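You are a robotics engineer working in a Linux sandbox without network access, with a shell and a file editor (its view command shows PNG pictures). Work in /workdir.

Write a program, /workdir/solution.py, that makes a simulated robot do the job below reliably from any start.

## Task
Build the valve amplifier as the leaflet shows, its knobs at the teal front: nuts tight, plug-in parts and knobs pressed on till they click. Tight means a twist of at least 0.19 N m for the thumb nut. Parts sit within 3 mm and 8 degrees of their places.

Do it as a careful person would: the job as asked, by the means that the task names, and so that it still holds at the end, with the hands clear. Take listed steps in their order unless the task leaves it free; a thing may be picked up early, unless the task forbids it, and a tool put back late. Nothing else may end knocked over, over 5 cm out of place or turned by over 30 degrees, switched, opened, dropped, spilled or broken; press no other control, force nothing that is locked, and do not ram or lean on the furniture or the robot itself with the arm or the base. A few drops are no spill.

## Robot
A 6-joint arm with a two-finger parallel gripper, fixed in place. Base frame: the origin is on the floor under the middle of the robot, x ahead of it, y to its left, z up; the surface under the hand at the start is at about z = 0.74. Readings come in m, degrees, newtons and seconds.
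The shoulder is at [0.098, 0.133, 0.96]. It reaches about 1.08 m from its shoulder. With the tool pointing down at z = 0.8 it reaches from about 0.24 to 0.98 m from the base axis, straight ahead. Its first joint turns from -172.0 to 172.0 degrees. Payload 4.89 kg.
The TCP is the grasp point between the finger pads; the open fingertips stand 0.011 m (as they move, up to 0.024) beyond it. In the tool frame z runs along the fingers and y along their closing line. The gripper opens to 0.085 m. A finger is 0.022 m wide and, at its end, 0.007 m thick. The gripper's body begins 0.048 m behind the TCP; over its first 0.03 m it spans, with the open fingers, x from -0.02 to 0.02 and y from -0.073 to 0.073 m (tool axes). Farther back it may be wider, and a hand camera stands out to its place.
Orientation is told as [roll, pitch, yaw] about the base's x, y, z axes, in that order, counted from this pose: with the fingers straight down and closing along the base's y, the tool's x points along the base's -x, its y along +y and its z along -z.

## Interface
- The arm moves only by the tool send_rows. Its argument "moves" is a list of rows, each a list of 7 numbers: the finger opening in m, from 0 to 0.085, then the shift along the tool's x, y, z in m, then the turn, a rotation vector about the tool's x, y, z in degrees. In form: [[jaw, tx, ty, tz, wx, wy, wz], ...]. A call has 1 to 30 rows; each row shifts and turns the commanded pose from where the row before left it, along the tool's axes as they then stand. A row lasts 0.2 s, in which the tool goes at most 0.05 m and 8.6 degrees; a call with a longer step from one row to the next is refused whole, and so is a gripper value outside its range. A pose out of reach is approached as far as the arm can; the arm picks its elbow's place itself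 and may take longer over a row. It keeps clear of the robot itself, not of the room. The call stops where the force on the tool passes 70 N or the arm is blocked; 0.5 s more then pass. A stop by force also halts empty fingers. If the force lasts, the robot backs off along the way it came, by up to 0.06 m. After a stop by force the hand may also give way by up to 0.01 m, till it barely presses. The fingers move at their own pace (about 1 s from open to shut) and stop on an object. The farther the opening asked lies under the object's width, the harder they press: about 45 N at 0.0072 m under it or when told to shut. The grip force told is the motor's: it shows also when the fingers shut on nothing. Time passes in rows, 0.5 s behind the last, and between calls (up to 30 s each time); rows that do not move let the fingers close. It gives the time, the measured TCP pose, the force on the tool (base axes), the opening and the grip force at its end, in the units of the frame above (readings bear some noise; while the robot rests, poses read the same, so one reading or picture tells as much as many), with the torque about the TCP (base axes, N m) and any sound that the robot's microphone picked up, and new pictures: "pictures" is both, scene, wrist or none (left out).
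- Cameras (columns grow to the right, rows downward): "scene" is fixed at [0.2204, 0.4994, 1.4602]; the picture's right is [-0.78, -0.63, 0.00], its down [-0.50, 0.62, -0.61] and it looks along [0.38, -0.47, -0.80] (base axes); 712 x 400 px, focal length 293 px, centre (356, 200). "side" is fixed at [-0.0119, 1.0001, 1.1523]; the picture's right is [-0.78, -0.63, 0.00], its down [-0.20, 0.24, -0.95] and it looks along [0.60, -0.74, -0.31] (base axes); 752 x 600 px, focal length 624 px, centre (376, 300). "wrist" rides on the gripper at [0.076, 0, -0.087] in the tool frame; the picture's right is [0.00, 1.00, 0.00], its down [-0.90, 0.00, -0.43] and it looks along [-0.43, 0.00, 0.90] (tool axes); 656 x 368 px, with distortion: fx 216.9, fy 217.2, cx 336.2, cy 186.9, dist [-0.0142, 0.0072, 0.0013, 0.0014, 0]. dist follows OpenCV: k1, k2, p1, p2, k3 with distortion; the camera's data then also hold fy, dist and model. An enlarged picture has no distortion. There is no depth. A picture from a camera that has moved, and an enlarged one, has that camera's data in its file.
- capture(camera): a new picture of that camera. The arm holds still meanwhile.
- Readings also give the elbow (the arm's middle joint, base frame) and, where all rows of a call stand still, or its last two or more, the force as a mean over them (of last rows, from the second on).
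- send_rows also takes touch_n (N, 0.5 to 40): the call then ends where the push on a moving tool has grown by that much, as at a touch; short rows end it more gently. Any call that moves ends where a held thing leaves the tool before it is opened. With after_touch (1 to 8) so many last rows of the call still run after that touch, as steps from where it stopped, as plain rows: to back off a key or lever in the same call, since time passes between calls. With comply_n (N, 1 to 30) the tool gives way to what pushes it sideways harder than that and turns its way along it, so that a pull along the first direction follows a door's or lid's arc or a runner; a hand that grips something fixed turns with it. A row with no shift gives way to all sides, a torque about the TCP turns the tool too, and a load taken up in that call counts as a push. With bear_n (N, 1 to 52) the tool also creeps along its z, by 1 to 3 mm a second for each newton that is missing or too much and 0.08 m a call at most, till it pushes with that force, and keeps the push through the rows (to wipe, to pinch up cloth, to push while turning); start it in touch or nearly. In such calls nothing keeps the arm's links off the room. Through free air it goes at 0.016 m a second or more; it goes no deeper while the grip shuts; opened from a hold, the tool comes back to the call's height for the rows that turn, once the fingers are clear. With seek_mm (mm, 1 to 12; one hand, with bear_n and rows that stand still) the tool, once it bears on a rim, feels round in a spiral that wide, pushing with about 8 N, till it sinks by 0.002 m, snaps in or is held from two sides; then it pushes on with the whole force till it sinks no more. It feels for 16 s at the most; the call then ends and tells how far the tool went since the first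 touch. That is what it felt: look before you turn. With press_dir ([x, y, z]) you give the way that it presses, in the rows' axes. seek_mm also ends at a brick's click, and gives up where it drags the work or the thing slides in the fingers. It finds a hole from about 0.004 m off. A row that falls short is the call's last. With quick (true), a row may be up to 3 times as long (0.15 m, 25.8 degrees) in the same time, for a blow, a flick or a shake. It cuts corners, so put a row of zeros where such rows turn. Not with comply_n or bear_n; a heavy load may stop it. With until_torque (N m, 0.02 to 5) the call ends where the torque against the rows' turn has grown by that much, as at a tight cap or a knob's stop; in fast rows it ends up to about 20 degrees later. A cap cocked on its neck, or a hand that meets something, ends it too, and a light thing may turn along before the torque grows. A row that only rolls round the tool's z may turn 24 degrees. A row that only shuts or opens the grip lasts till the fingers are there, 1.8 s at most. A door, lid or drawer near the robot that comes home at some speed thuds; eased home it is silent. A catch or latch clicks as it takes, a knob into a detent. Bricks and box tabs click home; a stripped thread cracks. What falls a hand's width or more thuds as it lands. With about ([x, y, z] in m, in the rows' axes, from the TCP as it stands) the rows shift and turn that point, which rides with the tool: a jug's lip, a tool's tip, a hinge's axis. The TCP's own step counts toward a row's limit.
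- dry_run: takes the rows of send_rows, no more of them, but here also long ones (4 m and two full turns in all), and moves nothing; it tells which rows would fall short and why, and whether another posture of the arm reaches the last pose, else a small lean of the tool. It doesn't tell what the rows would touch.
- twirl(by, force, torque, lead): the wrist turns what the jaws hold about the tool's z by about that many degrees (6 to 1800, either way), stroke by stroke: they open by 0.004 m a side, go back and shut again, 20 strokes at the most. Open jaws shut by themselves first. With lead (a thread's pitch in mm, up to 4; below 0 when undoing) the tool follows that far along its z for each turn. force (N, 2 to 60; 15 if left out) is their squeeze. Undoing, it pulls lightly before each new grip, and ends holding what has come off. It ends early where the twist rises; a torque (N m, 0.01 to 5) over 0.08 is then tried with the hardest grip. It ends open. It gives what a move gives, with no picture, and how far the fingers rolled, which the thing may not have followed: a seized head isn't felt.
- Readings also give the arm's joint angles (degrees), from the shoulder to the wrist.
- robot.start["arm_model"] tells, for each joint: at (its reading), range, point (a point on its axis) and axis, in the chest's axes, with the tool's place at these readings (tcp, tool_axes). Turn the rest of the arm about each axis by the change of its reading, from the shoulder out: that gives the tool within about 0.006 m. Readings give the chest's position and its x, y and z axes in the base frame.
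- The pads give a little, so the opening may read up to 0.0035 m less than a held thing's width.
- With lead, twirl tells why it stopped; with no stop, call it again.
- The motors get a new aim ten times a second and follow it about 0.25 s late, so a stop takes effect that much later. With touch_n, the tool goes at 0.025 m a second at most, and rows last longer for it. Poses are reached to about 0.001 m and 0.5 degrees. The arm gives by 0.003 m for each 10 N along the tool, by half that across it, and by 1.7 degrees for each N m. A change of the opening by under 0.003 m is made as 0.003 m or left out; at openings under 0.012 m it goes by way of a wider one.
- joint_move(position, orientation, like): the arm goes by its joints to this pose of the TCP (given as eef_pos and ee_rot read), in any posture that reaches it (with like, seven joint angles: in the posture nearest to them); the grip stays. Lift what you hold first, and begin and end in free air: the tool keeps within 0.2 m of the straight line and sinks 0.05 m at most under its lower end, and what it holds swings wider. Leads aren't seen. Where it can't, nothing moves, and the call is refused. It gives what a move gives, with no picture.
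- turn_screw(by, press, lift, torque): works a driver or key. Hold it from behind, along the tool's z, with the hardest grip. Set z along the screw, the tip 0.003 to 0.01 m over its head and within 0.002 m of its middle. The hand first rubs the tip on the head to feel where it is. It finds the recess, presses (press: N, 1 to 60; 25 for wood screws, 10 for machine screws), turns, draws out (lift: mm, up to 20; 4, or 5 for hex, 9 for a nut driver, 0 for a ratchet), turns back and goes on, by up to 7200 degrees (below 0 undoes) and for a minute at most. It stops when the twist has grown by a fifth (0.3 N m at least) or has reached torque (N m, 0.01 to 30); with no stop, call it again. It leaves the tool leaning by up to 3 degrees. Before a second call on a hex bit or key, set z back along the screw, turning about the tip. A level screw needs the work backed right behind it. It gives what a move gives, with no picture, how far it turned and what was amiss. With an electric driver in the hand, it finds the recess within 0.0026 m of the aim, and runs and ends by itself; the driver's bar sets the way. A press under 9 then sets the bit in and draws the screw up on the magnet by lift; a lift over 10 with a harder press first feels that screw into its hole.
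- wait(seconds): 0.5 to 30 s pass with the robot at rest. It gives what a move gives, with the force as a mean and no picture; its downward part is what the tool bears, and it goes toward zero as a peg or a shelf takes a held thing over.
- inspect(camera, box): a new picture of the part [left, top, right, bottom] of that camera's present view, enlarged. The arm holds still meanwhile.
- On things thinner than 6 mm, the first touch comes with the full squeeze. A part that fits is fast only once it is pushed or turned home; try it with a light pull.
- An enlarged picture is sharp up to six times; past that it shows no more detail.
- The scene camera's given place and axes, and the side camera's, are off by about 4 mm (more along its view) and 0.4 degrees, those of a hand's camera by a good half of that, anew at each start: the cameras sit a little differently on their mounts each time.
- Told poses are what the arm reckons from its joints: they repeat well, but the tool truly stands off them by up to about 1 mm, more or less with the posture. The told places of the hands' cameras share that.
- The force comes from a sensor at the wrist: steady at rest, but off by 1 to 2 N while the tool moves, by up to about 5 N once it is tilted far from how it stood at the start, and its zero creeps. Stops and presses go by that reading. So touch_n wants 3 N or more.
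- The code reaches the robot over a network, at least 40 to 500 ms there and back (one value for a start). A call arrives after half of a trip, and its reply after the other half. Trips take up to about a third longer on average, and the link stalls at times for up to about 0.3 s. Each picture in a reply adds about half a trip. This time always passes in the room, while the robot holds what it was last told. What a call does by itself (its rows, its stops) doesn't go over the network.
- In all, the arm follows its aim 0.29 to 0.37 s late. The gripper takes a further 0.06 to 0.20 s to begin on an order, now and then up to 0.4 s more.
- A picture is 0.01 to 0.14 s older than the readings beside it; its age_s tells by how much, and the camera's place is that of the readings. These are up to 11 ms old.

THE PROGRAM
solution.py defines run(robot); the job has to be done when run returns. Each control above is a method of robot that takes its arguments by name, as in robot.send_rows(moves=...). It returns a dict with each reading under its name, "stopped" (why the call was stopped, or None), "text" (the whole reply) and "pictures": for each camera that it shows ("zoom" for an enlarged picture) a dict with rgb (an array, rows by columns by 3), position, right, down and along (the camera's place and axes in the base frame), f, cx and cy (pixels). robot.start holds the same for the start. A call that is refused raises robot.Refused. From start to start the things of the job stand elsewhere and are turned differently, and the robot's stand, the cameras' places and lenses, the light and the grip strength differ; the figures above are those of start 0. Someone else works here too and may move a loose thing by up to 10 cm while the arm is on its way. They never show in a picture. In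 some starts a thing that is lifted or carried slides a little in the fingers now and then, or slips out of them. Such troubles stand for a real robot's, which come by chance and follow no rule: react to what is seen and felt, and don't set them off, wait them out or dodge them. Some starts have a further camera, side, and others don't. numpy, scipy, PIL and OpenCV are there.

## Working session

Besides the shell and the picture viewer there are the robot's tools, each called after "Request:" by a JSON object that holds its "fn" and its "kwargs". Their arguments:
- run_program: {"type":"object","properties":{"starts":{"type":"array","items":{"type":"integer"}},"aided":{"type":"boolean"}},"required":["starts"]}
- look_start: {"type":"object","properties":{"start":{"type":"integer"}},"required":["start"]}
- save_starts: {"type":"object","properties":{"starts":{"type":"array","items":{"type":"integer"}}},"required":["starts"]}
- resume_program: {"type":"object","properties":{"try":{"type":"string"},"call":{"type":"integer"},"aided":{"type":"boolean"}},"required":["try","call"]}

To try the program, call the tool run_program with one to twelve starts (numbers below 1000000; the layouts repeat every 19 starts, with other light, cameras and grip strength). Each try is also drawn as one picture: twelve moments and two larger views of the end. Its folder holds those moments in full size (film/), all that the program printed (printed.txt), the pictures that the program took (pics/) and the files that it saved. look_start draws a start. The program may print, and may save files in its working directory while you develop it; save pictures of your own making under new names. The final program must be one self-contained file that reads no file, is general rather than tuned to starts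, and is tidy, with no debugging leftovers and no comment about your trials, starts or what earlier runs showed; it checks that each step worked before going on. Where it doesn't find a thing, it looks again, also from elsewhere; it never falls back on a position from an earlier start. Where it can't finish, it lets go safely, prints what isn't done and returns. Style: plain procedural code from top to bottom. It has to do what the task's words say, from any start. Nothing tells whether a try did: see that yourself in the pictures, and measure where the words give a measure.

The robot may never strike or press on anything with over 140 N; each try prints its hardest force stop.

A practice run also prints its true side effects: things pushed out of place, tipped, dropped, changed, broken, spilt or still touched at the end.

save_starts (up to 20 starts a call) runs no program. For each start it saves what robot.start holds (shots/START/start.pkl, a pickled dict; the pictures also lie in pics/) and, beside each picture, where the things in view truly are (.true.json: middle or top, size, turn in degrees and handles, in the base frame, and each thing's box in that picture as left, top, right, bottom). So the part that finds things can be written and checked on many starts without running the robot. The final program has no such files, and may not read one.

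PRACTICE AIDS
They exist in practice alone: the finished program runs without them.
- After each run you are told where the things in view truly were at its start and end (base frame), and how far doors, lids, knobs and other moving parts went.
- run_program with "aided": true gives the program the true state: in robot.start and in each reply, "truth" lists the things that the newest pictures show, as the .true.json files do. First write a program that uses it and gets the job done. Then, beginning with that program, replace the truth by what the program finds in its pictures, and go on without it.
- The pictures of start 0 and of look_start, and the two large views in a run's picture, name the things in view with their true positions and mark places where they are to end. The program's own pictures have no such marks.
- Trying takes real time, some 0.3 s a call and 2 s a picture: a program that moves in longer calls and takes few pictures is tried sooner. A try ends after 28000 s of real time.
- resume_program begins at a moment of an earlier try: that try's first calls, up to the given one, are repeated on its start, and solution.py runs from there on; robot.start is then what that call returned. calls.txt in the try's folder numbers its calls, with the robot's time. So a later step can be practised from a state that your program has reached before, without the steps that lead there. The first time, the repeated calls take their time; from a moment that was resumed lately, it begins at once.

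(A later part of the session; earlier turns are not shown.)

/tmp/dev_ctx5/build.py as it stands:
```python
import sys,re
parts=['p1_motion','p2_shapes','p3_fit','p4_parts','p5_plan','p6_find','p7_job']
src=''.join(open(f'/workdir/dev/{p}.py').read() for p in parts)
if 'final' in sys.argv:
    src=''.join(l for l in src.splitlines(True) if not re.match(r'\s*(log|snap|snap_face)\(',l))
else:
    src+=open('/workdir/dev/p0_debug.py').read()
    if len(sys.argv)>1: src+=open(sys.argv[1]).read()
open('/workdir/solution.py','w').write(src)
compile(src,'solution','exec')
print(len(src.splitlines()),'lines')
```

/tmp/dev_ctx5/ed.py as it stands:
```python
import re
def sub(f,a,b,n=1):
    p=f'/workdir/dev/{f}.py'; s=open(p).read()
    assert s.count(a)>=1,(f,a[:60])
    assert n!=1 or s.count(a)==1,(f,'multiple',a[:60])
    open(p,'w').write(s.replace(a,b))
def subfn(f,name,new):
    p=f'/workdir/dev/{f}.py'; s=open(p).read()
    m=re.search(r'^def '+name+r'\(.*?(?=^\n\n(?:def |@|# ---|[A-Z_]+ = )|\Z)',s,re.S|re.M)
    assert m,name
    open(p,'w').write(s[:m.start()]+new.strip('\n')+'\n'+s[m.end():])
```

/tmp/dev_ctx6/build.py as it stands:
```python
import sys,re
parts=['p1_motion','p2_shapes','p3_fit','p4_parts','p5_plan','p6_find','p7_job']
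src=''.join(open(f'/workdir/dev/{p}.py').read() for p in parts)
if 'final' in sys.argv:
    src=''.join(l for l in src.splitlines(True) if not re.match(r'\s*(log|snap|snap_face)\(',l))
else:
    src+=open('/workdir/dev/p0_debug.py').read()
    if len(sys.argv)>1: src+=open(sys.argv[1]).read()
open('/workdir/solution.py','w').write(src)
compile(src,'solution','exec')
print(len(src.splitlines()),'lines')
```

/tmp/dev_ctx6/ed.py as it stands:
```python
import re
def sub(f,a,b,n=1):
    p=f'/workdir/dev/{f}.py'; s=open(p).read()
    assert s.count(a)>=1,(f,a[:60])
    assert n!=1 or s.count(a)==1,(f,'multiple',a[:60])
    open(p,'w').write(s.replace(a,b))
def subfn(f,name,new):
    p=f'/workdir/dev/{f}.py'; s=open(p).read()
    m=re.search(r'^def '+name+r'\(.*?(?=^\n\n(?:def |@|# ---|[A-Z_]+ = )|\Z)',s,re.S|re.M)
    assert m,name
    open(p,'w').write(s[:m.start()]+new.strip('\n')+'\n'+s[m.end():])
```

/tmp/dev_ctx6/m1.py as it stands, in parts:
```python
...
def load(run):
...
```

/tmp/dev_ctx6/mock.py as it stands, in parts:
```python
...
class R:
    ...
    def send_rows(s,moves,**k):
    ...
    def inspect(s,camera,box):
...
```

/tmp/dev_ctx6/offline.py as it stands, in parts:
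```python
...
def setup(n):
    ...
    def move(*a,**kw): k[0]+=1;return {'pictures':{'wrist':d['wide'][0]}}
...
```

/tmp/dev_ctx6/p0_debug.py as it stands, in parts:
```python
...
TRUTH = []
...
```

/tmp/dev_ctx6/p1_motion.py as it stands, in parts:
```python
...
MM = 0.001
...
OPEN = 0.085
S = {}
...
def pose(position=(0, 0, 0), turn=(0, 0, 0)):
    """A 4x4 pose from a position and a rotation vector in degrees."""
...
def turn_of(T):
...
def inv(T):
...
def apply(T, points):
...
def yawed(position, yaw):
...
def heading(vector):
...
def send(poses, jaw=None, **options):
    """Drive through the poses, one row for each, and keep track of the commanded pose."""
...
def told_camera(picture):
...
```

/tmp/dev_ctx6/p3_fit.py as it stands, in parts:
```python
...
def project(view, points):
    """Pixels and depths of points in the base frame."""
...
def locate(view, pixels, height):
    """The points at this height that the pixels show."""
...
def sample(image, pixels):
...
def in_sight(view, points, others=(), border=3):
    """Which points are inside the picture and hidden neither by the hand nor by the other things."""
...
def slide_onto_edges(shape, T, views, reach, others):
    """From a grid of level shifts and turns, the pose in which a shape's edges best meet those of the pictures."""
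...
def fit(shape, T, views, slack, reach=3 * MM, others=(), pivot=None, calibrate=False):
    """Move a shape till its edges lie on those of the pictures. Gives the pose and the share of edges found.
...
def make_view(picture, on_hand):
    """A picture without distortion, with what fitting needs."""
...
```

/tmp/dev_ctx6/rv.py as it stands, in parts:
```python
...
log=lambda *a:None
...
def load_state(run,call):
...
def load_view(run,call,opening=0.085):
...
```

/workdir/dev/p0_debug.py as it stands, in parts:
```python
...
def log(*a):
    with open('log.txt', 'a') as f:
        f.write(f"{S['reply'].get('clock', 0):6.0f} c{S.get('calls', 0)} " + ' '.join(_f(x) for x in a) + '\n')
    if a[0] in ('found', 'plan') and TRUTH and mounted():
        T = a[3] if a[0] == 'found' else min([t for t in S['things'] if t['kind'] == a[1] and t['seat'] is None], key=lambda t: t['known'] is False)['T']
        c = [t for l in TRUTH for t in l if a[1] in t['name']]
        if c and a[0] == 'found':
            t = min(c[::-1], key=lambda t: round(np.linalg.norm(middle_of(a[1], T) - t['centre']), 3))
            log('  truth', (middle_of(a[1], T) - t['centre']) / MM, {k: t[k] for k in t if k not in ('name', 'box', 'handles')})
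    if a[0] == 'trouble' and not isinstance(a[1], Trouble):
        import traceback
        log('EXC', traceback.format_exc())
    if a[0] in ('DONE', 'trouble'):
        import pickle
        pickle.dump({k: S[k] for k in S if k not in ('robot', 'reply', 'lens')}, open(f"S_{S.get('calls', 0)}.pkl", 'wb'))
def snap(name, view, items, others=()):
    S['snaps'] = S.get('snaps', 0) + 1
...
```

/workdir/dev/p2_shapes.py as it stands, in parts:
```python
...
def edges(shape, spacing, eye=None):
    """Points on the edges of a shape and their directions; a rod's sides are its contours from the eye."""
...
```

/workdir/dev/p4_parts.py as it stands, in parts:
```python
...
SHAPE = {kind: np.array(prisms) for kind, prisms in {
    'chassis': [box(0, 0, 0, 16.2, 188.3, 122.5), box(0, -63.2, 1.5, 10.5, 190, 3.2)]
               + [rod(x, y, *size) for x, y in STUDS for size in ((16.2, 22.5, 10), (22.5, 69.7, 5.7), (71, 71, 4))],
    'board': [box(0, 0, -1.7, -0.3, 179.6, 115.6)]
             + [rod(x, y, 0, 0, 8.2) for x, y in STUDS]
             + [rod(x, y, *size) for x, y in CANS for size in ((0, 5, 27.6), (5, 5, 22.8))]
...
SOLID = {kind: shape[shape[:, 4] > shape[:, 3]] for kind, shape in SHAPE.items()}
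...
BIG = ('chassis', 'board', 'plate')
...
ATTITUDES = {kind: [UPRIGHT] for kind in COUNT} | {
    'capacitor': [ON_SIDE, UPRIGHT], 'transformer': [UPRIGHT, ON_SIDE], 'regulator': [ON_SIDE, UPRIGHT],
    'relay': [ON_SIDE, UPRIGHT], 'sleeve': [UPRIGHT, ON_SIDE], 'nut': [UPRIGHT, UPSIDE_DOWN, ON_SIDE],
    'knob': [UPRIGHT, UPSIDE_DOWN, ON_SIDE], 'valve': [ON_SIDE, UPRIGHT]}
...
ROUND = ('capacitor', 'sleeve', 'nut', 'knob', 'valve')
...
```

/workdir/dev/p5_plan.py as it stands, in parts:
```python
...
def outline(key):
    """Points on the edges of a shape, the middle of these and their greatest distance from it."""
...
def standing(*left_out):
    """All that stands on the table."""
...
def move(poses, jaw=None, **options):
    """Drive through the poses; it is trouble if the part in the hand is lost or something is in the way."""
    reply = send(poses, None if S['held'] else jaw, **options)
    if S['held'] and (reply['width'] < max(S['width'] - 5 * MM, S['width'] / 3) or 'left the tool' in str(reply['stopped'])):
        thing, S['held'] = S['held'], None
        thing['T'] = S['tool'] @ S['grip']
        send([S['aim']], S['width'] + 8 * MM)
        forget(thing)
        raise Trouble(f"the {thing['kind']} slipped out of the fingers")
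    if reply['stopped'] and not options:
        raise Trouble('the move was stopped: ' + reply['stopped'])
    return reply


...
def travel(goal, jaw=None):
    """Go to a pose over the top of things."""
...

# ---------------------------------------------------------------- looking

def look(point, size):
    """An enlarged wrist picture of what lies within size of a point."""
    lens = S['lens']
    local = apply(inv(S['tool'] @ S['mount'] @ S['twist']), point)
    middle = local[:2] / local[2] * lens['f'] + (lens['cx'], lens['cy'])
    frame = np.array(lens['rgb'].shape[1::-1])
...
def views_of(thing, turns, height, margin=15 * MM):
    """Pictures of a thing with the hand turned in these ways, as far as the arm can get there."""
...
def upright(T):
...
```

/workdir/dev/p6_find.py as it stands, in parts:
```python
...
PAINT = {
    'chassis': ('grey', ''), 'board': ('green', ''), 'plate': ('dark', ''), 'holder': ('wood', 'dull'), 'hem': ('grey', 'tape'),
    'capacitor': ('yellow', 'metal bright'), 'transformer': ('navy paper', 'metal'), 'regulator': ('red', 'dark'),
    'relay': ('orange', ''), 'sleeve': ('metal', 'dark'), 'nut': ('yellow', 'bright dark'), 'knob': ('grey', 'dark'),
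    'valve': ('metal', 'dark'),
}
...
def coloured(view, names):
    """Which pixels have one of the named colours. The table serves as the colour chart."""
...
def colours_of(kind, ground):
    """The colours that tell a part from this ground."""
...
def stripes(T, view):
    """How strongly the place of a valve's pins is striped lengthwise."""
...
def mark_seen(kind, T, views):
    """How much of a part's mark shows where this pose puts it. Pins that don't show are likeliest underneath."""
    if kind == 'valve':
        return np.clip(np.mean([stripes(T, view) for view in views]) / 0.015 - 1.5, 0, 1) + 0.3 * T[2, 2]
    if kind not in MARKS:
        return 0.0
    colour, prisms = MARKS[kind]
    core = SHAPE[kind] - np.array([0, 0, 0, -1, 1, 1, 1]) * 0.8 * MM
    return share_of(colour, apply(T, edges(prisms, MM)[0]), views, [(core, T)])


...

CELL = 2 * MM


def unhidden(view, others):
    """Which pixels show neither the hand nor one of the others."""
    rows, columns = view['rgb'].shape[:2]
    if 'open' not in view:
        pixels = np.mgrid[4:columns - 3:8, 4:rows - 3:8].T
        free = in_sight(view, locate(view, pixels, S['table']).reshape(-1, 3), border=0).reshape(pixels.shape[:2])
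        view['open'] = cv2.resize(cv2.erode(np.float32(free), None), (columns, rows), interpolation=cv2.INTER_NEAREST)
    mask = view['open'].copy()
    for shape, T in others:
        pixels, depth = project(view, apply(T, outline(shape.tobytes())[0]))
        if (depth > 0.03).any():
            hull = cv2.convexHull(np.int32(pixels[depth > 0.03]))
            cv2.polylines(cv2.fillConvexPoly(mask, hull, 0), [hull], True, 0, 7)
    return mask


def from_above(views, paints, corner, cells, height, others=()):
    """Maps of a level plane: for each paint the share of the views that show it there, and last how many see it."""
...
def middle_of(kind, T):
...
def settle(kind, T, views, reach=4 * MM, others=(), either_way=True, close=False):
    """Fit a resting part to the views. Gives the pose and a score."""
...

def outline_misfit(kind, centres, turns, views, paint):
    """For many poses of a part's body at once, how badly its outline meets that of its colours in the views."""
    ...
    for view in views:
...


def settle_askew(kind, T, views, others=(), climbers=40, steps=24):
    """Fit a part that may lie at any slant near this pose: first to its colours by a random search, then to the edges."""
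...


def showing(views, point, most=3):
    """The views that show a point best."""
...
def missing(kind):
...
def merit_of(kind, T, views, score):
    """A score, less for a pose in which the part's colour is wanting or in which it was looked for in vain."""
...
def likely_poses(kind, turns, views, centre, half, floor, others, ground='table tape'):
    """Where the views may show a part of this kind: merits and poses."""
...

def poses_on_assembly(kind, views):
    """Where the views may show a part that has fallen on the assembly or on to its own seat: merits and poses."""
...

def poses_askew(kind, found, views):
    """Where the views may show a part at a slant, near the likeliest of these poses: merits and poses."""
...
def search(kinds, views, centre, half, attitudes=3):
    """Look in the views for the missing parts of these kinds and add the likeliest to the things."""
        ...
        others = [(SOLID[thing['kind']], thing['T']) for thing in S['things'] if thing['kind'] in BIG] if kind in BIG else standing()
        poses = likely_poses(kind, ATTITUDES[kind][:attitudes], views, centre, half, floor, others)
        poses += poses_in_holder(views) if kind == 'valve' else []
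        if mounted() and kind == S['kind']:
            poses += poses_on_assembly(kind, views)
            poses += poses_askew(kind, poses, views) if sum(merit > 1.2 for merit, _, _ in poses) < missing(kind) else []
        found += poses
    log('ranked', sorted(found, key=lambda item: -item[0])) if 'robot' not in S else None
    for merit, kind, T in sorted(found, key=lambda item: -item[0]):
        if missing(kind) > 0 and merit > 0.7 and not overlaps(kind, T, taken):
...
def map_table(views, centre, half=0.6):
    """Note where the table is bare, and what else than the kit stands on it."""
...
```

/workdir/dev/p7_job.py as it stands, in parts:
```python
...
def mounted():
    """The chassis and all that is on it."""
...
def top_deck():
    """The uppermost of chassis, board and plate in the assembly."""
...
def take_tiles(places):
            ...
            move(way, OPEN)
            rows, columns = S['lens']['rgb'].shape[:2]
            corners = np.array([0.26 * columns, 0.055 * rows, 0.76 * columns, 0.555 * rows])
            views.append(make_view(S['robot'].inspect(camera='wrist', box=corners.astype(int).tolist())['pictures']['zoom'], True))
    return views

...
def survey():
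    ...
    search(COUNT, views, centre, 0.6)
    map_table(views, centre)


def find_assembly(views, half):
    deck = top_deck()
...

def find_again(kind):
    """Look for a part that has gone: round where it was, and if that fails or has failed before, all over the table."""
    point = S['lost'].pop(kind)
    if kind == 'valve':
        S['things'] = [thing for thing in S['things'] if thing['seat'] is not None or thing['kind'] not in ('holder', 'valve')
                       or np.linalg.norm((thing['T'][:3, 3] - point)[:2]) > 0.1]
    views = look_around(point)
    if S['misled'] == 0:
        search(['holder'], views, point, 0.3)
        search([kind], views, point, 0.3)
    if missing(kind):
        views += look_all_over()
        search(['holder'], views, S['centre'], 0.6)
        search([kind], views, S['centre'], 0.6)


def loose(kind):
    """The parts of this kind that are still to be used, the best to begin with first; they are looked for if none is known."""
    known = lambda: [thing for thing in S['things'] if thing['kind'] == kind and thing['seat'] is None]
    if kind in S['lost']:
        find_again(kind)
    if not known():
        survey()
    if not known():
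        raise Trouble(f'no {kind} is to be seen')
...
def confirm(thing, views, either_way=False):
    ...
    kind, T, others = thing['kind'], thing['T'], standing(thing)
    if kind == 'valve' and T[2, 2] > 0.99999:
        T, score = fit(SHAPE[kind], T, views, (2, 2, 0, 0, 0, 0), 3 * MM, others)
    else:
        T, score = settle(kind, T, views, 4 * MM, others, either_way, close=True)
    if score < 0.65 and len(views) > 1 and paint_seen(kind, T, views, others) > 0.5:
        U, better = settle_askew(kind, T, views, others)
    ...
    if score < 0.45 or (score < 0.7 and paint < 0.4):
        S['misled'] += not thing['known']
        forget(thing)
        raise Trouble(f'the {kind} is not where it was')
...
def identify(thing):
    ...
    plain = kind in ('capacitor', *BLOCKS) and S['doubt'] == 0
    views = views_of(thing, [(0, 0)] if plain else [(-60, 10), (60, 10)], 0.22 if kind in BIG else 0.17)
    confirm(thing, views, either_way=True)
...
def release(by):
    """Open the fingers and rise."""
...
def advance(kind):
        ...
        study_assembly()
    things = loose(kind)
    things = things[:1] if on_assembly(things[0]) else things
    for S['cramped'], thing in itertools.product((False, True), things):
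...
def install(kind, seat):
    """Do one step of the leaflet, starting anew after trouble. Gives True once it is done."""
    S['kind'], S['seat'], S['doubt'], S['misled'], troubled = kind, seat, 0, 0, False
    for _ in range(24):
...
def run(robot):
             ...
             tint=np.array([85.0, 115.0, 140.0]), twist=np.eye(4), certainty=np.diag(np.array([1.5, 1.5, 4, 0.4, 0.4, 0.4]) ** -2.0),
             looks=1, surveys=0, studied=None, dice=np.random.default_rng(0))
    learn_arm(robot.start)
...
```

```bash
cd /workdir; cat dev/pp.py; grep -n "inspect" runs/033_start108/calls.txt | awk '{print $1}' | cut -d: -f2 | tr '\n' ' ' | cut -c1-900; grep -n "trouble" runs/033_start108/log.txt
```

```text
exec(open('/workdir/dev/rv.py').read())
import sys,os
fs=[]
for a in sys.argv[1:]:
    s,c=a.split(':'); r=os.path.basename(sorted(glob.glob(f'/workdir/runs/*_start{s}'))[-1])
    calls=[int(l.split()[0]) for l in open(f'/workdir/runs/{r}/calls.txt') if 'inspect' in l]
    c=[k for k in calls if k>=int(c)][0]
    im=np.clip(cv2.imread(pic_of(r,c))[::-1,::-1]*1.2,0,255).astype(np.uint8); im=cv2.resize(im,(500,280),interpolation=cv2.INTER_AREA)
    cv2.putText(im,f'{s}:{c}',(3,14),0,0.5,(0,255,255),1); fs.append(im)
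while len(fs)%3: fs.append(fs[0]*0)
cv2.imwrite('/tmp/m.png',np.vstack([np.hstack(fs[k:k+3]) for k in range(0,len(fs),3)]))
3 5 7 9 11 13 15 17 19 21 23 25 27 29 31 33 35 37 39 41 44 48 51 53 60 62 64 66 68 70 72 74 78 85 87 91 98 100 104 107 109 118 121 123 125 127 129 131 133 135 137 139 141 143 145 147 149 151 153 155 157 161 168 170 172 176 183 185 187 191 196 198 200 202 204 206 208 210 212 214 216 218 220 222 224 226 228 230 234 237 239 248 250 254 261 263 267 270 272 281 283 295 297 301 308 310 314 317 319 328 330 332 335 339 346 348 352 355 357 366 370 373 375 383 387 390 392 398 402 405 407 415 419 422 424 430 432 434 438 441 443 449 453 456 458 480 484 488 493 495 497 499 501 505 508 510 529 533 535 537 541 547 549 551 553 555 559 562 564 586 590 592 594 598 601 603 625 629 633 636 638 647 651 654 656 665 669 672 674 683 687 690 692 701 705 708 710 
61:   236 c118 trouble the capacitor is not where it was
85:   374 c193 trouble the capacitor slipped out of the fingers
243:  1038 c490 trouble the nut slipped out of the fingers
268:  1259 c544 trouble the nut slipped out of the fingers
```

```bash
cd /workdir; cat > /tmp/v3.py <<'E'
exec(open('/workdir/dev/rv.py').read())
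import re
rows=[]
for s in range(100,112):
    run=f'033_start{s}'
    L=open(f'/workdir/runs/{run}/log.txt').read().splitlines()
    for i,l in enumerate(L):
        if 'confirm valve' in l and 'plan valve' in L[i-1]:
            c=int(l.split()[1][1:]); load_state(run,c-1)
            v=load_view(run,c)
            vs=[t for t in S['things'] if t['kind']=='valve' and t['seat'] is None]
            if not vs: continue
            th=min(vs,key=lambda t:np.linalg.norm(project(v,middle_of('valve',t['T']))[0]-(328,184)))
            h=[t for t in S['things'] if t['kind']=='holder'][0]
            o=standing(th)
            H,hs=settle('holder',h['T'],[v],4*MM,standing(h),False)
            ref=min((H@pose((x*MM,0,5*MM)) for x in(-27,27)),key=lambda T:np.linalg.norm((T-th['T'])[:3,3]))
            out=[]
            T,sc=fit(SHAPE['valve'],th['T'],[v],(2,2,0,0,0,0),3*MM,o); out.append((sc,T))
            T,sc=fit(SHAPE['valve'],ref,[v],(.5,.5,0,0,0,0),1*MM,o); out.append((sc,T))
            T,sc=fit(SHAPE['valve'],slide_onto_edges(SHAPE['valve'],th['T'],[v],6*MM,o),[v],(1,1,0,0,0,0),1*MM,o); out.append((sc,T))
            T,sc=fit(SHAPE['valve'],ref,[v],(.5,.5,2,0,0,0),1*MM,o); out.append((sc,T))
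            print(s,c,'holder %.2f'%hs,np.round((ref-th['T'])[:3,3]*1000,1),' '.join('%.2f %s'%(sc,np.round((T-ref)[:3,3]*1000,1)) for sc,T in out))
E
python3 /tmp/v3.py; python3 dev/pp.py 108:200 108:202 108:204 108:493 108:495 108:497
```

```text
100 562 holder 0.85 [2.  3.2 0. ] 0.49 [-2.7 -2.4 -0. ] 0.76 [0.3 0.1 0. ] 0.76 [ 0.3  0.1 -0. ] 0.75 [0.2 0.  0.4]
100 580 holder 0.69 [2.1 3.2 0. ] 0.48 [-2.2 -1.2 -0. ] 0.82 [ 0.2  0.  -0. ] 0.80 [ 0.2  0.  -0. ] 0.83 [ 0.3  0.  -0.1]
101 517 holder 0.89 [ 1.7 -0.8  0. ] 0.73 [ 0.5  0.5 -0. ] 0.74 [0.5 0.5 0. ] 0.73 [ 0.5  0.5 -0. ] 0.72 [0.3 0.2 1.1]
101 535 holder 0.75 [ 2.5 -0.4  0. ] 0.43 [-1.7  0.1 -0. ] 0.78 [0.3 0.1 0. ] 0.76 [ 0.3  0.1 -0. ] 0.76 [0.1 0.1 0.6]
102 470 holder 0.75 [-0.2  0.2  0. ] 0.50 [ 0.3 -1.  -0. ] 0.56 [0.6 0.6 0. ] 0.71 [-0.3 -2.9 -0. ] 0.56 [0.6 0.5 0.2]
102 491 holder 0.73 [ 0.2 -3.3  0. ] 0.41 [ 0.  1. -0.] 0.73 [ 0.2  0.1 -0. ] 0.73 [ 0.3  0.1 -0. ] 0.73 [ 0.2  0.1 -0.1]
103 474 holder 0.95 [ 2.4  0.7 -0. ] 0.51 [-1.5 -1.8  0. ] 0.70 [0.1 0.2 0. ] 0.52 [-0.6 -2.6  0. ] 0.71 [0.1 0.2 0. ]
103 492 holder 0.74 [ 2.3  1.3 -0. ] 0.55 [-1.5 -0.1  0. ] 0.71 [0.3 0.2 0. ] 0.56 [-3.4 -0.  -0. ] 0.71 [0.  0.2 0.7]
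104 511 holder 0.95 [-1.1 -0.4  0. ] 0.81 [ 0.2  0.6 -0. ] 0.80 [0.2 0.6 0. ] 0.79 [ 0.1  0.7 -0. ] 0.80 [0.1 0.3 0.7]
104 529 holder 0.70 [-1.1 -0.1  0. ] 0.85 [0.3 0.2 0. ] 0.84 [0.3 0.2 0. ] 0.84 [0.3 0.2 0. ] 0.82 [0.  0.1 0.8]
105 477 holder 0.99 [1.4 0.  0. ] 0.59 [-2.3  0.8 -0. ] 0.76 [ 0.3 -0.2  0. ] 0.57 [-2.1  1.3 -0. ] 0.75 [ 0.1 -0.1  0.5]
105 498 holder 0.79 [ 1.7 -0.3 -0. ] 0.55 [-0.9  0.6 -0. ] 0.74 [ 0.2 -0.2  0. ] 0.75 [ 0.2 -0.2  0. ] 0.74 [ 0.2 -0.2  0.2]
106 535 holder 0.88 [-2.4 -2.2  0. ] 0.50 [ 1.8  1.2 -0. ] 0.73 [ 0.3 -0.1  0. ] 0.72 [ 0.5 -0.2  0. ] 0.74 [ 0.3 -0.1  0. ]
106 553 holder 0.71 [-2.5 -1.9  0. ] 0.53 [ 2.7  1.8 -0. ] 0.74 [0.1 0.1 0. ] 0.76 [ 0.2  0.1 -0. ] 0.74 [0.  0.  0.3]
107 507 holder 0.68 [ 2.4 -2.1  0. ] 0.42 [-1.9  0.8 -0. ] 0.59 [ 0.3 -0.3  0. ] 0.74 [-0.9 -1.7 -0. ] 0.58 [ 0.2 -0.3  0.1]
107 522 holder 0.74 [ 2.4 -2.2  0. ] 0.56 [-2.3  0.9 -0. ] 0.65 [0.2 0.2 0. ] 0.61 [-1.2 -1.9 -0. ] 0.64 [0.2 0.3 0.6]
107 544 holder 0.73 [-0.  -0.1 -0. ] 0.71 [0.3 0.  0. ] 0.71 [0.3 0.  0. ] 0.72 [0.3 0.1 0. ] 0.72 [ 0.3  0.  -0.4]
108 629 holder 0.91 [0.2 4.3 0. ] 0.47 [-0.4 -2.6 -0. ] 0.77 [ 0.4 -0.2  0. ] 0.76 [ 0.5 -0.2 -0. ] 0.77 [ 0.4 -0.1  0.3]
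108 647 holder 0.75 [0.9 3.6 0. ] 0.52 [ 0.4 -3.3 -0. ] 0.82 [ 0.2 -0.2 -0. ] 0.81 [ 0.2 -0.3 -0. ] 0.82 [ 0.2 -0.3 -0.3]
109 492 holder 0.94 [-1.2  0.8  0. ] 0.79 [ 0.3 -0.6 -0. ] 0.78 [ 0.3 -0.5  0. ] 0.78 [ 0.3 -0.6 -0. ] 0.78 [ 0.1 -0.4  0.7]
109 510 holder 0.75 [-0.9  0.6  0. ] 0.82 [ 0.  -0.4 -0. ] 0.80 [ 0.  -0.3  0. ] 0.82 [ 0.  -0.4 -0. ] 0.80 [-0.  -0.2  0.4]
110 493 holder 0.88 [ 2.  -0.6 -0. ] 0.70 [-0.   0.2 -0. ] 0.70 [-0.   0.2  0. ] 0.70 [-0.1  0.2 -0. ] 0.71 [-0.   0.2  0.1]
110 511 holder 0.73 [ 2.2 -0.7 -0. ] 0.74 [0.2 0.1 0. ] 0.74 [0.3 0.1 0. ] 0.73 [0.3 0.1 0. ] 0.74 [0.  0.  0.7]
111 544 holder 0.89 [-3.4  0.1  0. ] 0.45 [ 2.  -0.5 -0. ] 0.70 [0.2 0.5 0. ] 0.70 [ 0.2  0.5 -0. ] 0.72 [0.1 0.2 0.7]
111 562 holder 0.71 [-2.9  0.4 -0. ] 0.59 [ 1.2 -0.   0. ] 0.76 [0.2 0.  0. ] 0.75 [0.2 0.  0. ] 0.76 [ 0.1 -0.   0.4]
```

View /tmp/m.png

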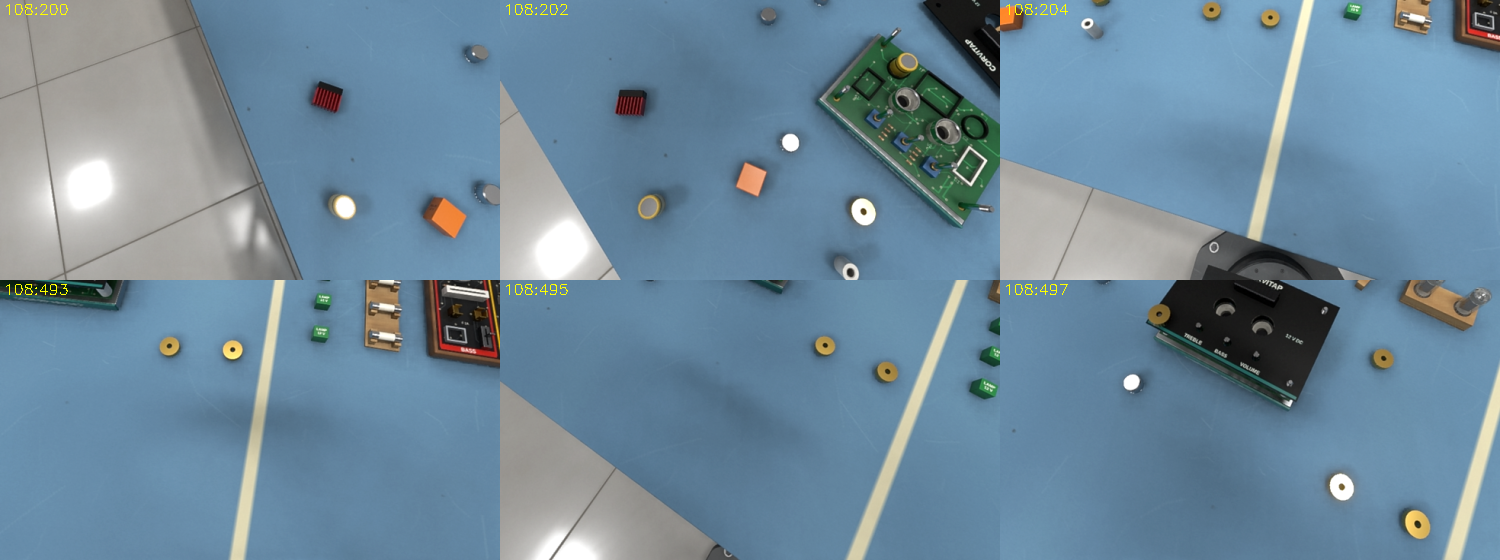

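```bash
cd /workdir; cp -r dev /tmp/dev_ctx8a; cat > /tmp/e2.py <<'E'
exec(open('/workdir/dev/ed.py').read())
subfn('p5_plan','look','''
def shoot(frame):
    """An enlarged picture of this part of the wrist camera's view."""
    picture = S['robot'].inspect(camera='wrist', box=[int(v) for v in frame])['pictures']['zoom']
    S['looks'] += 1
    change = inv(S['tool'] @ S['mount']) @ told_camera(picture)
    S['mount'] = S['mount'] @ pose(change[:3, 3] / S['looks'], turn_of(change) / S['looks'])
    return make_view(picture, True) | {'frame': frame, 'stock': [dict(thing) for thing in S['things']]}


def look(point, size):
    """An enlarged wrist picture of what lies within size of a point."""
    lens = S['lens']
    local = apply(inv(S['tool'] @ S['mount'] @ S['twist']), point)
    middle = local[:2] / local[2] * lens['f'] + (lens['cx'], lens['cy'])
    whole = np.array(lens['rgb'].shape[1::-1])
    half = np.minimum(max(45, size * lens['f'] / local[2]), whole / 2)
    middle = np.clip(middle, half, whole - half)
    return shoot(np.r_[middle - half, middle + half])
''')
sub('p5_plan',"""        thing['T'] = S['tool'] @ S['grip']
        send([S['aim']], S['width'] + 8 * MM)
""","""        thing['T'] = S['tool'] @ S['grip']
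        send([S['aim']], S['width'] + 8 * MM)
""")
sub('p7_job',"""            rows, columns = S['lens']['rgb'].shape[:2]
            corners = np.array([0.26 * columns, 0.055 * rows, 0.76 * columns, 0.555 * rows])
            views.append(make_view(S['robot'].inspect(camera='wrist', box=corners.astype(int).tolist())['pictures']['zoom'], True))
""","""            views.append(shoot(np.tile(S['lens']['rgb'].shape[1::-1], 2) * (0.26, 0.055, 0.76, 0.555)))
""")
sub('p7_job',"""    map_table(views, centre)

""","""    map_table(views, centre)
    S['tiles'] = S['tiles'] or [view | {'stock': [dict(thing) for thing in S['things']]} for view in views]

""")
subfn('p6_find','unhidden','''
def covered(view, others):
    """Which pixels the outlines of these shapes enclose."""
    mask = np.zeros(view['rgb'].shape[:2], np.float32)
    for shape, T in others:
        pixels, depth = project(view, apply(T, outline(shape.tobytes())[0]))
        if (depth > 0.03).any():
            hull = cv2.convexHull(np.int32(pixels[depth > 0.03]))
            cv2.polylines(cv2.fillConvexPoly(mask, hull, 1), [hull], True, 1, 7)
    return mask


def unhidden(view, others=()):
    """Which pixels show neither the hand nor one of the others."""
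    rows, columns = view['rgb'].shape[:2]
    if 'open' not in view:
        pixels = np.mgrid[4:columns - 3:8, 4:rows - 3:8].T
        free = in_sight(view, locate(view, pixels, S['table']).reshape(-1, 3), border=0).reshape(pixels.shape[:2])
        view['open'] = cv2.resize(cv2.erode(np.float32(free), None), (columns, rows), interpolation=cv2.INTER_NEAREST)
    return view['open'] * (1 - covered(view, others))
''')
subfn('p6_find','outline_misfit','''
def reach_of(view, paint, point, radius):
    """How far the patch of these colours at a point reaches in each direction of the compass, or None if none shows."""
    centre, depth = project(view, point)
    size = radius * view['f'] / depth
    mask = np.uint8(coloured(view, paint) * unhidden(view))
    for operation, share in ((cv2.MORPH_CLOSE, 0.1), (cv2.MORPH_OPEN, 0.08)):
        mask = cv2.morphologyEx(mask, operation, cv2.getStructuringElement(cv2.MORPH_ELLIPSE, (2 * round(share * size) + 1,) * 2))
    labels = ndimage.label(mask)[0][mask > 0]
    pixels = np.argwhere(mask)[:, ::-1]
    away = np.linalg.norm(pixels - centre, axis=1) / size
    patch = pixels[np.isin(labels, labels[away < 0.6]) & (away < 1.7)]
    return (patch @ COMPASS.T).max(0) if len(patch) > 0.1 * size ** 2 else None


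def outline_poses(kind, point, views, paint, climbers=48, steps=16):
    """Poses at any slant near a point in which a part's outline meets that of the colours, by a random search; the best first."""
    _, middle, radius = outline(SOLID[kind][:1].tobytes())
    body, dice = edges(SOLID[kind][:1], radius / 2)[0] - middle, S['dice']
    patches = [(view, reach) for view in views if (reach := reach_of(view, paint, point, radius)) is not None]
    centres = np.tile(point, (climbers, 1))
    turns = Rotation.from_rotvec(dice.normal(0, (0.2, 0.2, 2) if kind in BIG else 2, (climbers, 3)))
    for size in np.geomspace(0.3, 0.015, 30):
        noise = dice.normal(0, size, (climbers * steps, 6)) * (np.arange(climbers * steps) % steps > 0)[:, None]
        parents = np.repeat(np.arange(climbers), steps)
        centres, turns = centres[parents] + 0.6 * radius * noise[:, :3], Rotation.from_rotvec(noise[:, 3:]) * turns[parents]
        points = centres[:, None] + body @ turns.as_matrix().transpose(0, 2, 1)
        misfit = (np.maximum(0, S['table'] - points[..., 2].min(1)) + 0.02 * np.linalg.norm(centres - point, axis=1)) / radius
        for view, reach in patches:
            pixels, depth = project(view, points)
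            furthest = np.take_along_axis(pixels, (pixels @ COMPASS.T).argmax(1)[..., None], 1)
            excess = ((furthest * COMPASS).sum(2) - reach) * depth.mean() / (radius * view['f'])
            misfit += np.minimum(np.maximum(-excess, excess * sample(view['open'], furthest)), 0.25).mean(1)
        misfit = misfit.reshape(climbers, steps)
        best = (np.arange(climbers) * steps + misfit.argmin(1))[np.argsort(misfit.min(1))]
        centres, turns = centres[best], turns[best]
    return [unrolled(kind, pose(centre, turn) @ pose(-middle)) for centre, turn in zip(centres, turns.as_rotvec(degrees=True))]


def unrolled(kind, T):
    """The pose of a round part, spun about its axis till its y axis is level."""
    return T @ yawed((0, 0, 0), heading(-T[2])) if kind in ROUND else T
''')
subfn('p6_find','settle_askew','''
def settle_askew(kind, T, views, others=()):
    """Fit a part that may lie at any slant near this pose: first to its colours, then to the edges."""
    starts = outline_poses(kind, middle_of(kind, T), views, colours_of(kind, PAINT[top_deck()['kind']][0]))[:24:2]
    return max((settle(kind, start, views, 6 * MM if kind in BIG else 2 * MM, others) for start in starts), key=lambda result: result[1])
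''')
sub('p6_find',"CELL = 2 * MM\n","CELL = 2 * MM\nCOMPASS = np.array([(np.cos(angle), np.sin(angle)) for angle in np.arange(12) * np.pi / 6])\n")
subfn('p6_find','poses_on_assembly','''
def mark_changes(kind, view, earlier):
    """Give a view the colour 'fresh': a part's colours where an earlier picture from the same place showed something else."""
    rows, columns = view['rgb'].shape[:2]
    before = sample(earlier['smooth'], project(earlier, locate(view, np.mgrid[:columns, :rows].T, S['table'] + 0.03))[0])
    before *= np.median(view['smooth'] / before, (0, 1))
    change = np.maximum(view['smooth'] - cv2.dilate(before, None), cv2.erode(before, None) - view['smooth'])
    homes = covered(view, [(SOLID[kind], old['T']) for old in earlier['stock'] if old['kind'] == kind])
    moved = [thing for thing in S['things'] if not any(
        old['kind'] == thing['kind'] != kind and np.linalg.norm((old['T'] - thing['T'])[:3, 3]) < 8 * MM for old in earlier['stock'])]
    view['open'] = unhidden(view, [(prism[None], thing['T']) for thing in moved for prism in SOLID[thing['kind']]])
    view['fresh'] = ((change.max(2) > 0.5) | (homes > 0)) & (coloured(view, ' '.join(PAINT[kind])) * view['open'] > 0)
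    view['main'] = view['fresh'] & (coloured(view, PAINT[kind][0]) > 0)
    return view


def spots(kind, views):
    """Where the views agree that a part's colours have turned up: merits and points, the best first."""
    corner, cells = S['centre'][:2] - 0.6, int(1.2 / CELL)
    levels, blur = S['table'] + np.arange(8, 105, 6) * MM, SOLID[kind][0, 5:].min() / 2 / CELL
    votes = []
    for level in levels:
        fresh, main, count = from_above(views, ('fresh', 'main'), corner, cells, level)
        votes.append(cv2.GaussianBlur((fresh + main) / 2 * count / (count + 0.5), (0, 0), blur) - 0.5 * (level - S['table']))
    best = np.max(votes, 0)
    found = []
    for i, j in np.argwhere((best == ndimage.maximum_filter(best, 15)) & (best > 0.08)):
        point = np.r_[corner + CELL * np.array([i, j]), levels[np.argmax([vote[i, j] for vote in votes])]]
        misses = sum(old['kind'] == kind and np.linalg.norm(middle_of(kind, old['T']) - point) < 0.015 for old in S['refuted'])
        found.append((best[i, j] * 0.7 ** misses, point))
    return sorted(found, key=lambda item: -item[0])
''')
subfn('p6_find','poses_askew','XXXX')
sub('p6_find','XXXX\n\n\n','')
sub('p6_find',"""        poses = likely_poses(kind, ATTITUDES[kind][:attitudes], views, centre, half, floor, others)
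        poses += poses_in_holder(views) if kind == 'valve' else []
        if mounted() and kind == S['kind']:
            poses += poses_on_assembly(kind, views)
            poses += poses_askew(kind, poses, views) if sum(merit > 1.2 for merit, _, _ in poses) < missing(kind) else []
        found += poses
    log('ranked', sorted(found, key=lambda item: -item[0])) if 'robot' not in S else None
""","""        found += likely_poses(kind, ATTITUDES[kind][:attitudes], views, centre, half, floor, others)
        found += poses_in_holder(views) if kind == 'valve' else []
""")
subfn('p6_find','poses_in_holder','''
def holes():
    """The poses of valves in their holder."""
    return [thing['T'] @ pose((x * MM, 0, 5 * MM)) for thing in S['things'] if thing['kind'] == 'holder' for x in (-27, 27)]


def poses_in_holder(views):
    """Where the views may show a valve in its holder: merits and poses."""
    found = [(fit(SHAPE['valve'], T, showing(views, T[:3, 3]), (1, 1, 0, 0, 0, 0), 2 * MM, standing())[1], T) for T in holes()]
    return [(merit_of('valve', T, views, score + (0.5 if mounted() else 1)), 'valve', T) for score, T in found]


def settle_in_holder(T, views):
    """Fit a valve that stands in the holder by way of the holder, which shows better than glass. Else gives None."""
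    for k, hole in enumerate(holes()):
        if np.linalg.norm((T - hole)[:3, 3]) < 6 * MM and T[2, 2] > 0.995:
            holder = next(thing for thing in S['things'] if thing['kind'] == 'holder')
            holder['T'] = settle('holder', holder['T'], views, others=standing(holder))[0]
            return fit(SHAPE['valve'], holes()[k], views, (0.5, 0.5, 0, 0, 0, 0), MM, [(SOLID['holder'], holder['T'])])
    return None
''')
sub('p6_find',"np.clip(np.mean([stripes(T, view) for view in views]) / 0.015 - 1.5, 0, 1)","np.clip(sum(stripes(T, view) / len(views) for view in views) / 0.015 - 1.5, 0, 1)")
sub('p7_job',"""    if kind == 'valve' and T[2, 2] > 0.99999:
        T, score = fit(SHAPE[kind], T, views, (2, 2, 0, 0, 0, 0), 3 * MM, others)
    else:
        T, score = settle(kind, T, views, 4 * MM, others, either_way, close=True)
""","""    snap_case('confirm', views, thing)
    T, score = kind == 'valve' and settle_in_holder(T, views) or settle(kind, T, views, 4 * MM, others, either_way, close=True)
""")
sub('p7_job',"        S['misled'] += not thing['known']\n","")
sub('p7_job',"S['kind'], S['seat'], S['doubt'], S['misled'], troubled = kind, seat, 0, 0, False","S['kind'], S['seat'], S['doubt'], S['sights'], troubled = kind, seat, 0, [], False")
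sub('p7_job',"looks=1, surveys=0,","looks=1, surveys=0, tiles=[],")
subfn('p7_job','find_again','''
def find_again(kind):
    """Look for a part that has gone: by what has changed since earlier pictures, the nearest first, or else by its colours."""
    point = S['lost'].pop(kind)
    tiles = sorted(S['tiles'], key=lambda view: np.linalg.norm(locate(view, np.array(view['rgb'].shape[1::-1]) / 2, S['table']) - point))
    views, found = [], []
    for batch in (S['sights'] + tiles[:5], tiles[5:]):
        for earlier in batch:
            travel(earlier['tool'], OPEN)
            views.append(mark_changes(kind, shoot(earlier['frame']), earlier))
            snap_pair(views[-1], earlier)
        found = spots(kind, views)
        log('spots', kind, [(merit, place * 1000) for merit, place in found[:3]])
        snap_case('spots', views, {'kind': kind, 'point': point})
        if found and found[0][0] > 0.25:
            break
    if found and S['doubt'] % 4 < 3:
        place = found[0][1]
        T = outline_poses(kind, place, showing(views, place, 6), 'fresh')[0]
        S['things'].append({'kind': kind, 'T': T, 'seat': None, 'known': False})
        log('found', kind, found[0][0], T)
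    else:
        search([kind], views, S['centre'], 0.6)
''')
sub('p7_job',"""    things = loose(kind)
""","""    S['sights'] = S['sights'] or views_of(top_deck(), AROUND, 0.24, 30 * MM)
    things = loose(kind)
""")
sub('p7_job',"views = views_of(thing, [(0, 0)] if plain else [(-60, 10), (60, 10)], 0.22 if kind in BIG else 0.17)","views = views_of(thing, [(0, 0)] if plain else AROUND, 0.22 if kind in BIG else 0.17)")
sub('p5_plan',"# ---------------------------------------------------------------- looking\n\n","# ---------------------------------------------------------------- looking\n\n# Turns and leans of the hand that show a thing from three sides.\nAROUND = ((-70, 0), (0, 30), (70, 0))\n\n\n")
sub('p0_debug',"""        pickle.dump({k: S[k] for k in S if k not in ('robot', 'reply', 'lens')}, open(f"S_{S.get('calls', 0)}.pkl", 'wb'))
""","""        pickle.dump(_state(), open(f"S_{S.get('calls', 0)}.pkl", 'wb'))
def _light(v): return {k: v[k] for k in ('call', 'frame', 'stock', 'tool', 'opening', 'earlier') if k in v}
def _state():
    return {k: [_light(v) for v in S[k]] if k in ('tiles', 'sights') else S[k] for k in S if k not in ('robot', 'reply', 'lens')}
def snap_pair(view, earlier): view['earlier'] = _light(earlier)
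def snap_case(name, views, thing):
    import pickle
    if name == 'confirm' and (len(views) < 2 or not S['doubt']): return
    truth = [[t for t in l if thing['kind'] in t['name']] for l in TRUTH]
    pickle.dump(dict(S=_state(), views=[_light(v) for v in views], thing=thing, truth=truth), open(f"case_{S['calls']}_{name}.pkl", 'wb'))
_shoot = shoot
def shoot(frame): return _shoot(frame) | {'call': S['calls']}
""")
sub('build',r"(log|snap|snap_face)\(",r"(log|snap\w*)\(")
E
python3 /tmp/e2.py; grep -n "S\['kind'\]" dev/p[1-7]*.py; cat dev/mock.py; python3 dev/build.py
```

```text
dev/p7_job.py:495:    S['kind'], S['seat'], S['doubt'], S['sights'], troubled = kind, seat, 0, [], False
# thin kinematic mock: only for catching crashes
import sys,pickle,numpy as np,os,cv2
from scipy.spatial.transform import Rotation as Rt
n=int(sys.argv[1]) if len(sys.argv)>1 else 8
import glob
d=pickle.load(open(glob.glob(f'/workdir/runs/01[12]_start{n}/data.pkl')[0],'rb'))
D=np.diag([-1.,1,-1])
class R:
    class Refused(Exception): pass
    start=d['start']
    def __init__(s):
        s.T=np.eye(4);s.T[:3,:3]=Rt.from_euler('xyz',s.start['ee_rot'],degrees=True).as_matrix()@D;s.T[:3,3]=s.start['eef_pos'];s.w=.085
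        p=s.start['pictures']['wrist'];C=np.eye(4);C[:3,:3]=np.array([p['right'],p['down'],p['along']]).T;C[:3,3]=p['position'];s.M=np.linalg.inv(s.T)@C
    def rep(s,**k): return dict(eef_pos=s.T[:3,3].tolist(),ee_rot=Rt.from_matrix(s.T[:3,:3]@D).as_euler('xyz',degrees=True).tolist(),contact_force=[0,0,0],ft_torque=[0,0,0],width=s.w,grip_force=0,stopped=None,text='',clock=0,**{'joint angles':[0]*7},**k)
    def send_rows(s,moves,**k):
        assert 1<=len(moves)<=30
        for m in moves:
            assert np.linalg.norm(m[1:4])<=.05 and np.linalg.norm(m[4:])<=8.6,m
            X=np.eye(4);X[:3,:3]=Rt.from_rotvec(m[4:],degrees=True).as_matrix();X[:3,3]=m[1:4];s.T=s.T@X;s.w=max(m[0],.02)
        return s.rep()
    def twirl(s,**k): return s.rep()
    def wait(s,**k): return s.rep()
    def inspect(s,camera,box):
        C=s.T@s.M;k=368/(box[3]-box[1]);p=s.start['pictures']['wrist']
        return {'pictures':{'zoom':dict(rgb=np.full((368,int(k*(box[2]-box[0])),3),100,np.uint8),position=C[:3,3],right=C[:3,0],down=C[:3,1],along=C[:3,2],f=p['f']*k,cx=(p['cx']-box[0])*k,cy=(p['cy']-box[1])*k)}}
os.makedirs('/tmp/mock',exist_ok=True);os.chdir('/tmp/mock')
g={};exec(open('/workdir/solution.py').read(),g);g['run'](R())
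1809 lines
```

```bash
cd /workdir; cat > /tmp/e3.py <<'E'
exec(open('/workdir/dev/ed.py').read())
sub('p7_job',"""        found = spots(kind, views)
""","""        if kind == 'valve' and any(np.linalg.norm((hole[:3, 3] - point)[:2]) < 0.03 for hole in holes()):
            S['things'] = [thing for thing in S['things'] if thing['kind'] != 'holder']
        search(['holder'], views, point, 0.3)
        found = spots(kind, views)
""")
sub('p7_job',"S['kind'], S['seat'], S['doubt'], S['sights'], troubled = kind, seat, 0, [], False","S['seat'], S['doubt'], S['sights'], troubled = seat, 0, [], False")
E
python3 /tmp/e3.py; cat > dev/inject.py <<'E'

# dev: drop things on purpose
_st = {'lift': None, 'left': None, 'rng': None, 'step': None}
RATE = {'board': 0.5, 'plate': 0.5, 'capacitor': 0.5, 'sleeve': 0.6, 'nut': 0.5}
def INJECT(robot, kw):
    if _st['rng'] is None:
        _st['rng'] = np.random.default_rng(int(abs(robot.start['pictures']['scene']['position'][0]) * 1e6) + int(robot.start['pictures']['scene']['rgb'][::9, ::9].sum()))
    rng = _st['rng']
    if S['held'] is not None and _st['lift'] is not S['picked']:
        _st['lift'], kind = S['picked'], S['held']['kind']
        fresh = _st['step'] != (kind, S['seat'].tobytes()) and upright(S['picked'][0])
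        way = np.linalg.norm((S['chassis'] @ S['seat'] - S['picked'][0])[:2, 3])
        _st['left'] = rng.uniform(0.04, way + 0.15) if fresh and rng.random() < RATE.get(kind, 0.8) else None
    if S['held'] is None or _st['left'] is None or 'bear_n' in kw:
        return robot.send_rows(**kw)
    rows, kind = kw['moves'], S['held']['kind']
    for i, row in enumerate(rows):
        _st['left'] -= np.linalg.norm(row[1:4])
        if _st['left'] < 0:
            _st['left'], _st['step'] = None, (kind, S['seat'].tobytes())
            more = (rows[i:i + 3] + [[0] * 7] * 3)[:3]
            if i > 26:
                robot.send_rows(moves=rows[:i]); S['calls'] += 1; rows, i = rows[i:], 0
            r = robot.send_rows(**dict(kw, moves=rows[:i] + [[S['width'] + 0.008, *m[1:]] for m in more]))
            log('INJECTED', kind, inv(S['chassis']) @ pose(np.array(r['eef_pos']) - (0, 0, 0.024)))
            return dict(r, stopped='the held thing left the tool')
    return robot.send_rows(**kw)
def tighten(nut, goal):
    wrist = S['reply']['joint angles'][-1]
    turned = lambda angle: S['aim'] @ S['grip'] @ yawed((0, 0, 0), -angle) @ inv(S['grip'])
    move([turned(angle) for angle in np.arange(0, max(1, 165 - wrist), 8)], bear_n=4)
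    release(9 * MM)
E
python3 dev/build.py dev/inject.py; cat > /tmp/t2.py <<'E'
# smoke test of the new recovery on old tiles
import sys; sys.argv=['x']
src=open('/workdir/dev/offline.py').read().split("if __name__")[0]
exec(src)
d=setup(8); S.update(pickle.load(open('/tmp/sv8.pkl','rb')))
ch=loose('chassis')[0];ch['seat']=np.eye(4);S['chassis']=ch['T']
views=[make_view(p,True)|{'stock':[dict(t) for t in S['things']]} for p in d['tiles']]
for kind in ('capacitor','transformer','relay','sleeve','knob','valve','nut','plate','board','regulator'):
    keep=list(S['things']); th=[t for t in keep if t['kind']==kind][0]; S['things'].remove(th) if False else None
    S['things']=[t for t in keep if t is not th]
    t0=time.time()
    vs=[mark_changes(kind,make_view(p,True),v) for p,v in zip(d['tiles'],views)]
    f=spots(kind,vs); t1=time.time()
    T=outline_poses(kind,f[0][1],showing(vs,f[0][1],6),'fresh')[0]
    print(kind,[(round(m,2),np.round((p-middle_of(kind,th['T']))*1000)) for m,p in f[:3]],np.round((middle_of(kind,T)-middle_of(kind,th['T']))*1000,1),np.round(T[2,:3],2),round(t1-t0,1),round(time.time()-t1,1))
    S['things']=keep
E
python3 /tmp/t2.py
```

```text
1844 lines
capacitor [(np.float64(0.78), array([3., 4., 3.])), (np.float64(0.27), array([-55.,   4.,  93.]))] [0.4 0.4 1. ] [-1.   -0.   -0.01] 5.9 0.8
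transformer [(np.float64(0.74), array([-0.,  0.,  6.])), (np.float64(0.23), array([-34., -48.,  90.]))] [-0.   1.3  1.5] [-0.02  1.    0.  ] 5.4 0.4
relay [(np.float64(0.82), array([4., 1., 4.])), (np.float64(0.34), array([-42., -33.,  94.])), (np.float64(0.26), array([  0., -71.,  94.]))] [-0.  -5.   9.6] [0.16 0.54 0.82] 5.1 0.4
sleeve [(np.float64(0.61), array([2., 1., 3.]))] [3.2 0.8 2.7] [-0.24 -0.    0.97] 5.6 0.3
knob [(np.float64(0.74), array([0., 2., 6.])), (np.float64(0.2), array([-10., -68.,  96.]))] [-0.2  1.7 14.1] [-0.09 -0.   -1.  ] 4.7 0.5
valve [(np.float64(0.7), array([-2.,  2., 11.]))] [-4.6  2.4 15.9] [-0.08  0.    1.  ] 5.0 0.4
nut [(np.float64(0.63), array([2., 1., 1.])), (np.float64(0.34), array([-38., -35.,  61.]))] [-1.5  0.3 13.8] [-0.21  0.   -0.98] 5.2 0.4
plate [(np.float64(0.74), array([  6.,  36., -16.]))] [ 3.9  0.5 -9.6] [0.04 0.   1.  ] 5.0 0.5
board [(np.float64(0.64), array([ 12.,  29., -31.])), (np.float64(0.64), array([ 10., -23., -31.]))] [ 3.   4.9 -7.5] [ 0.03 -0.06  1.  ] 5.3 0.3
regulator [(np.float64(0.88), array([-3., -1., -0.])), (np.float64(0.33), array([ 27., -41.,  96.])), (np.float64(0.24), array([-57., -23.,  78.]))] [ 0.4 -0.1  0.1] [ 1. -0.  0.] 5.2 0.3
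```

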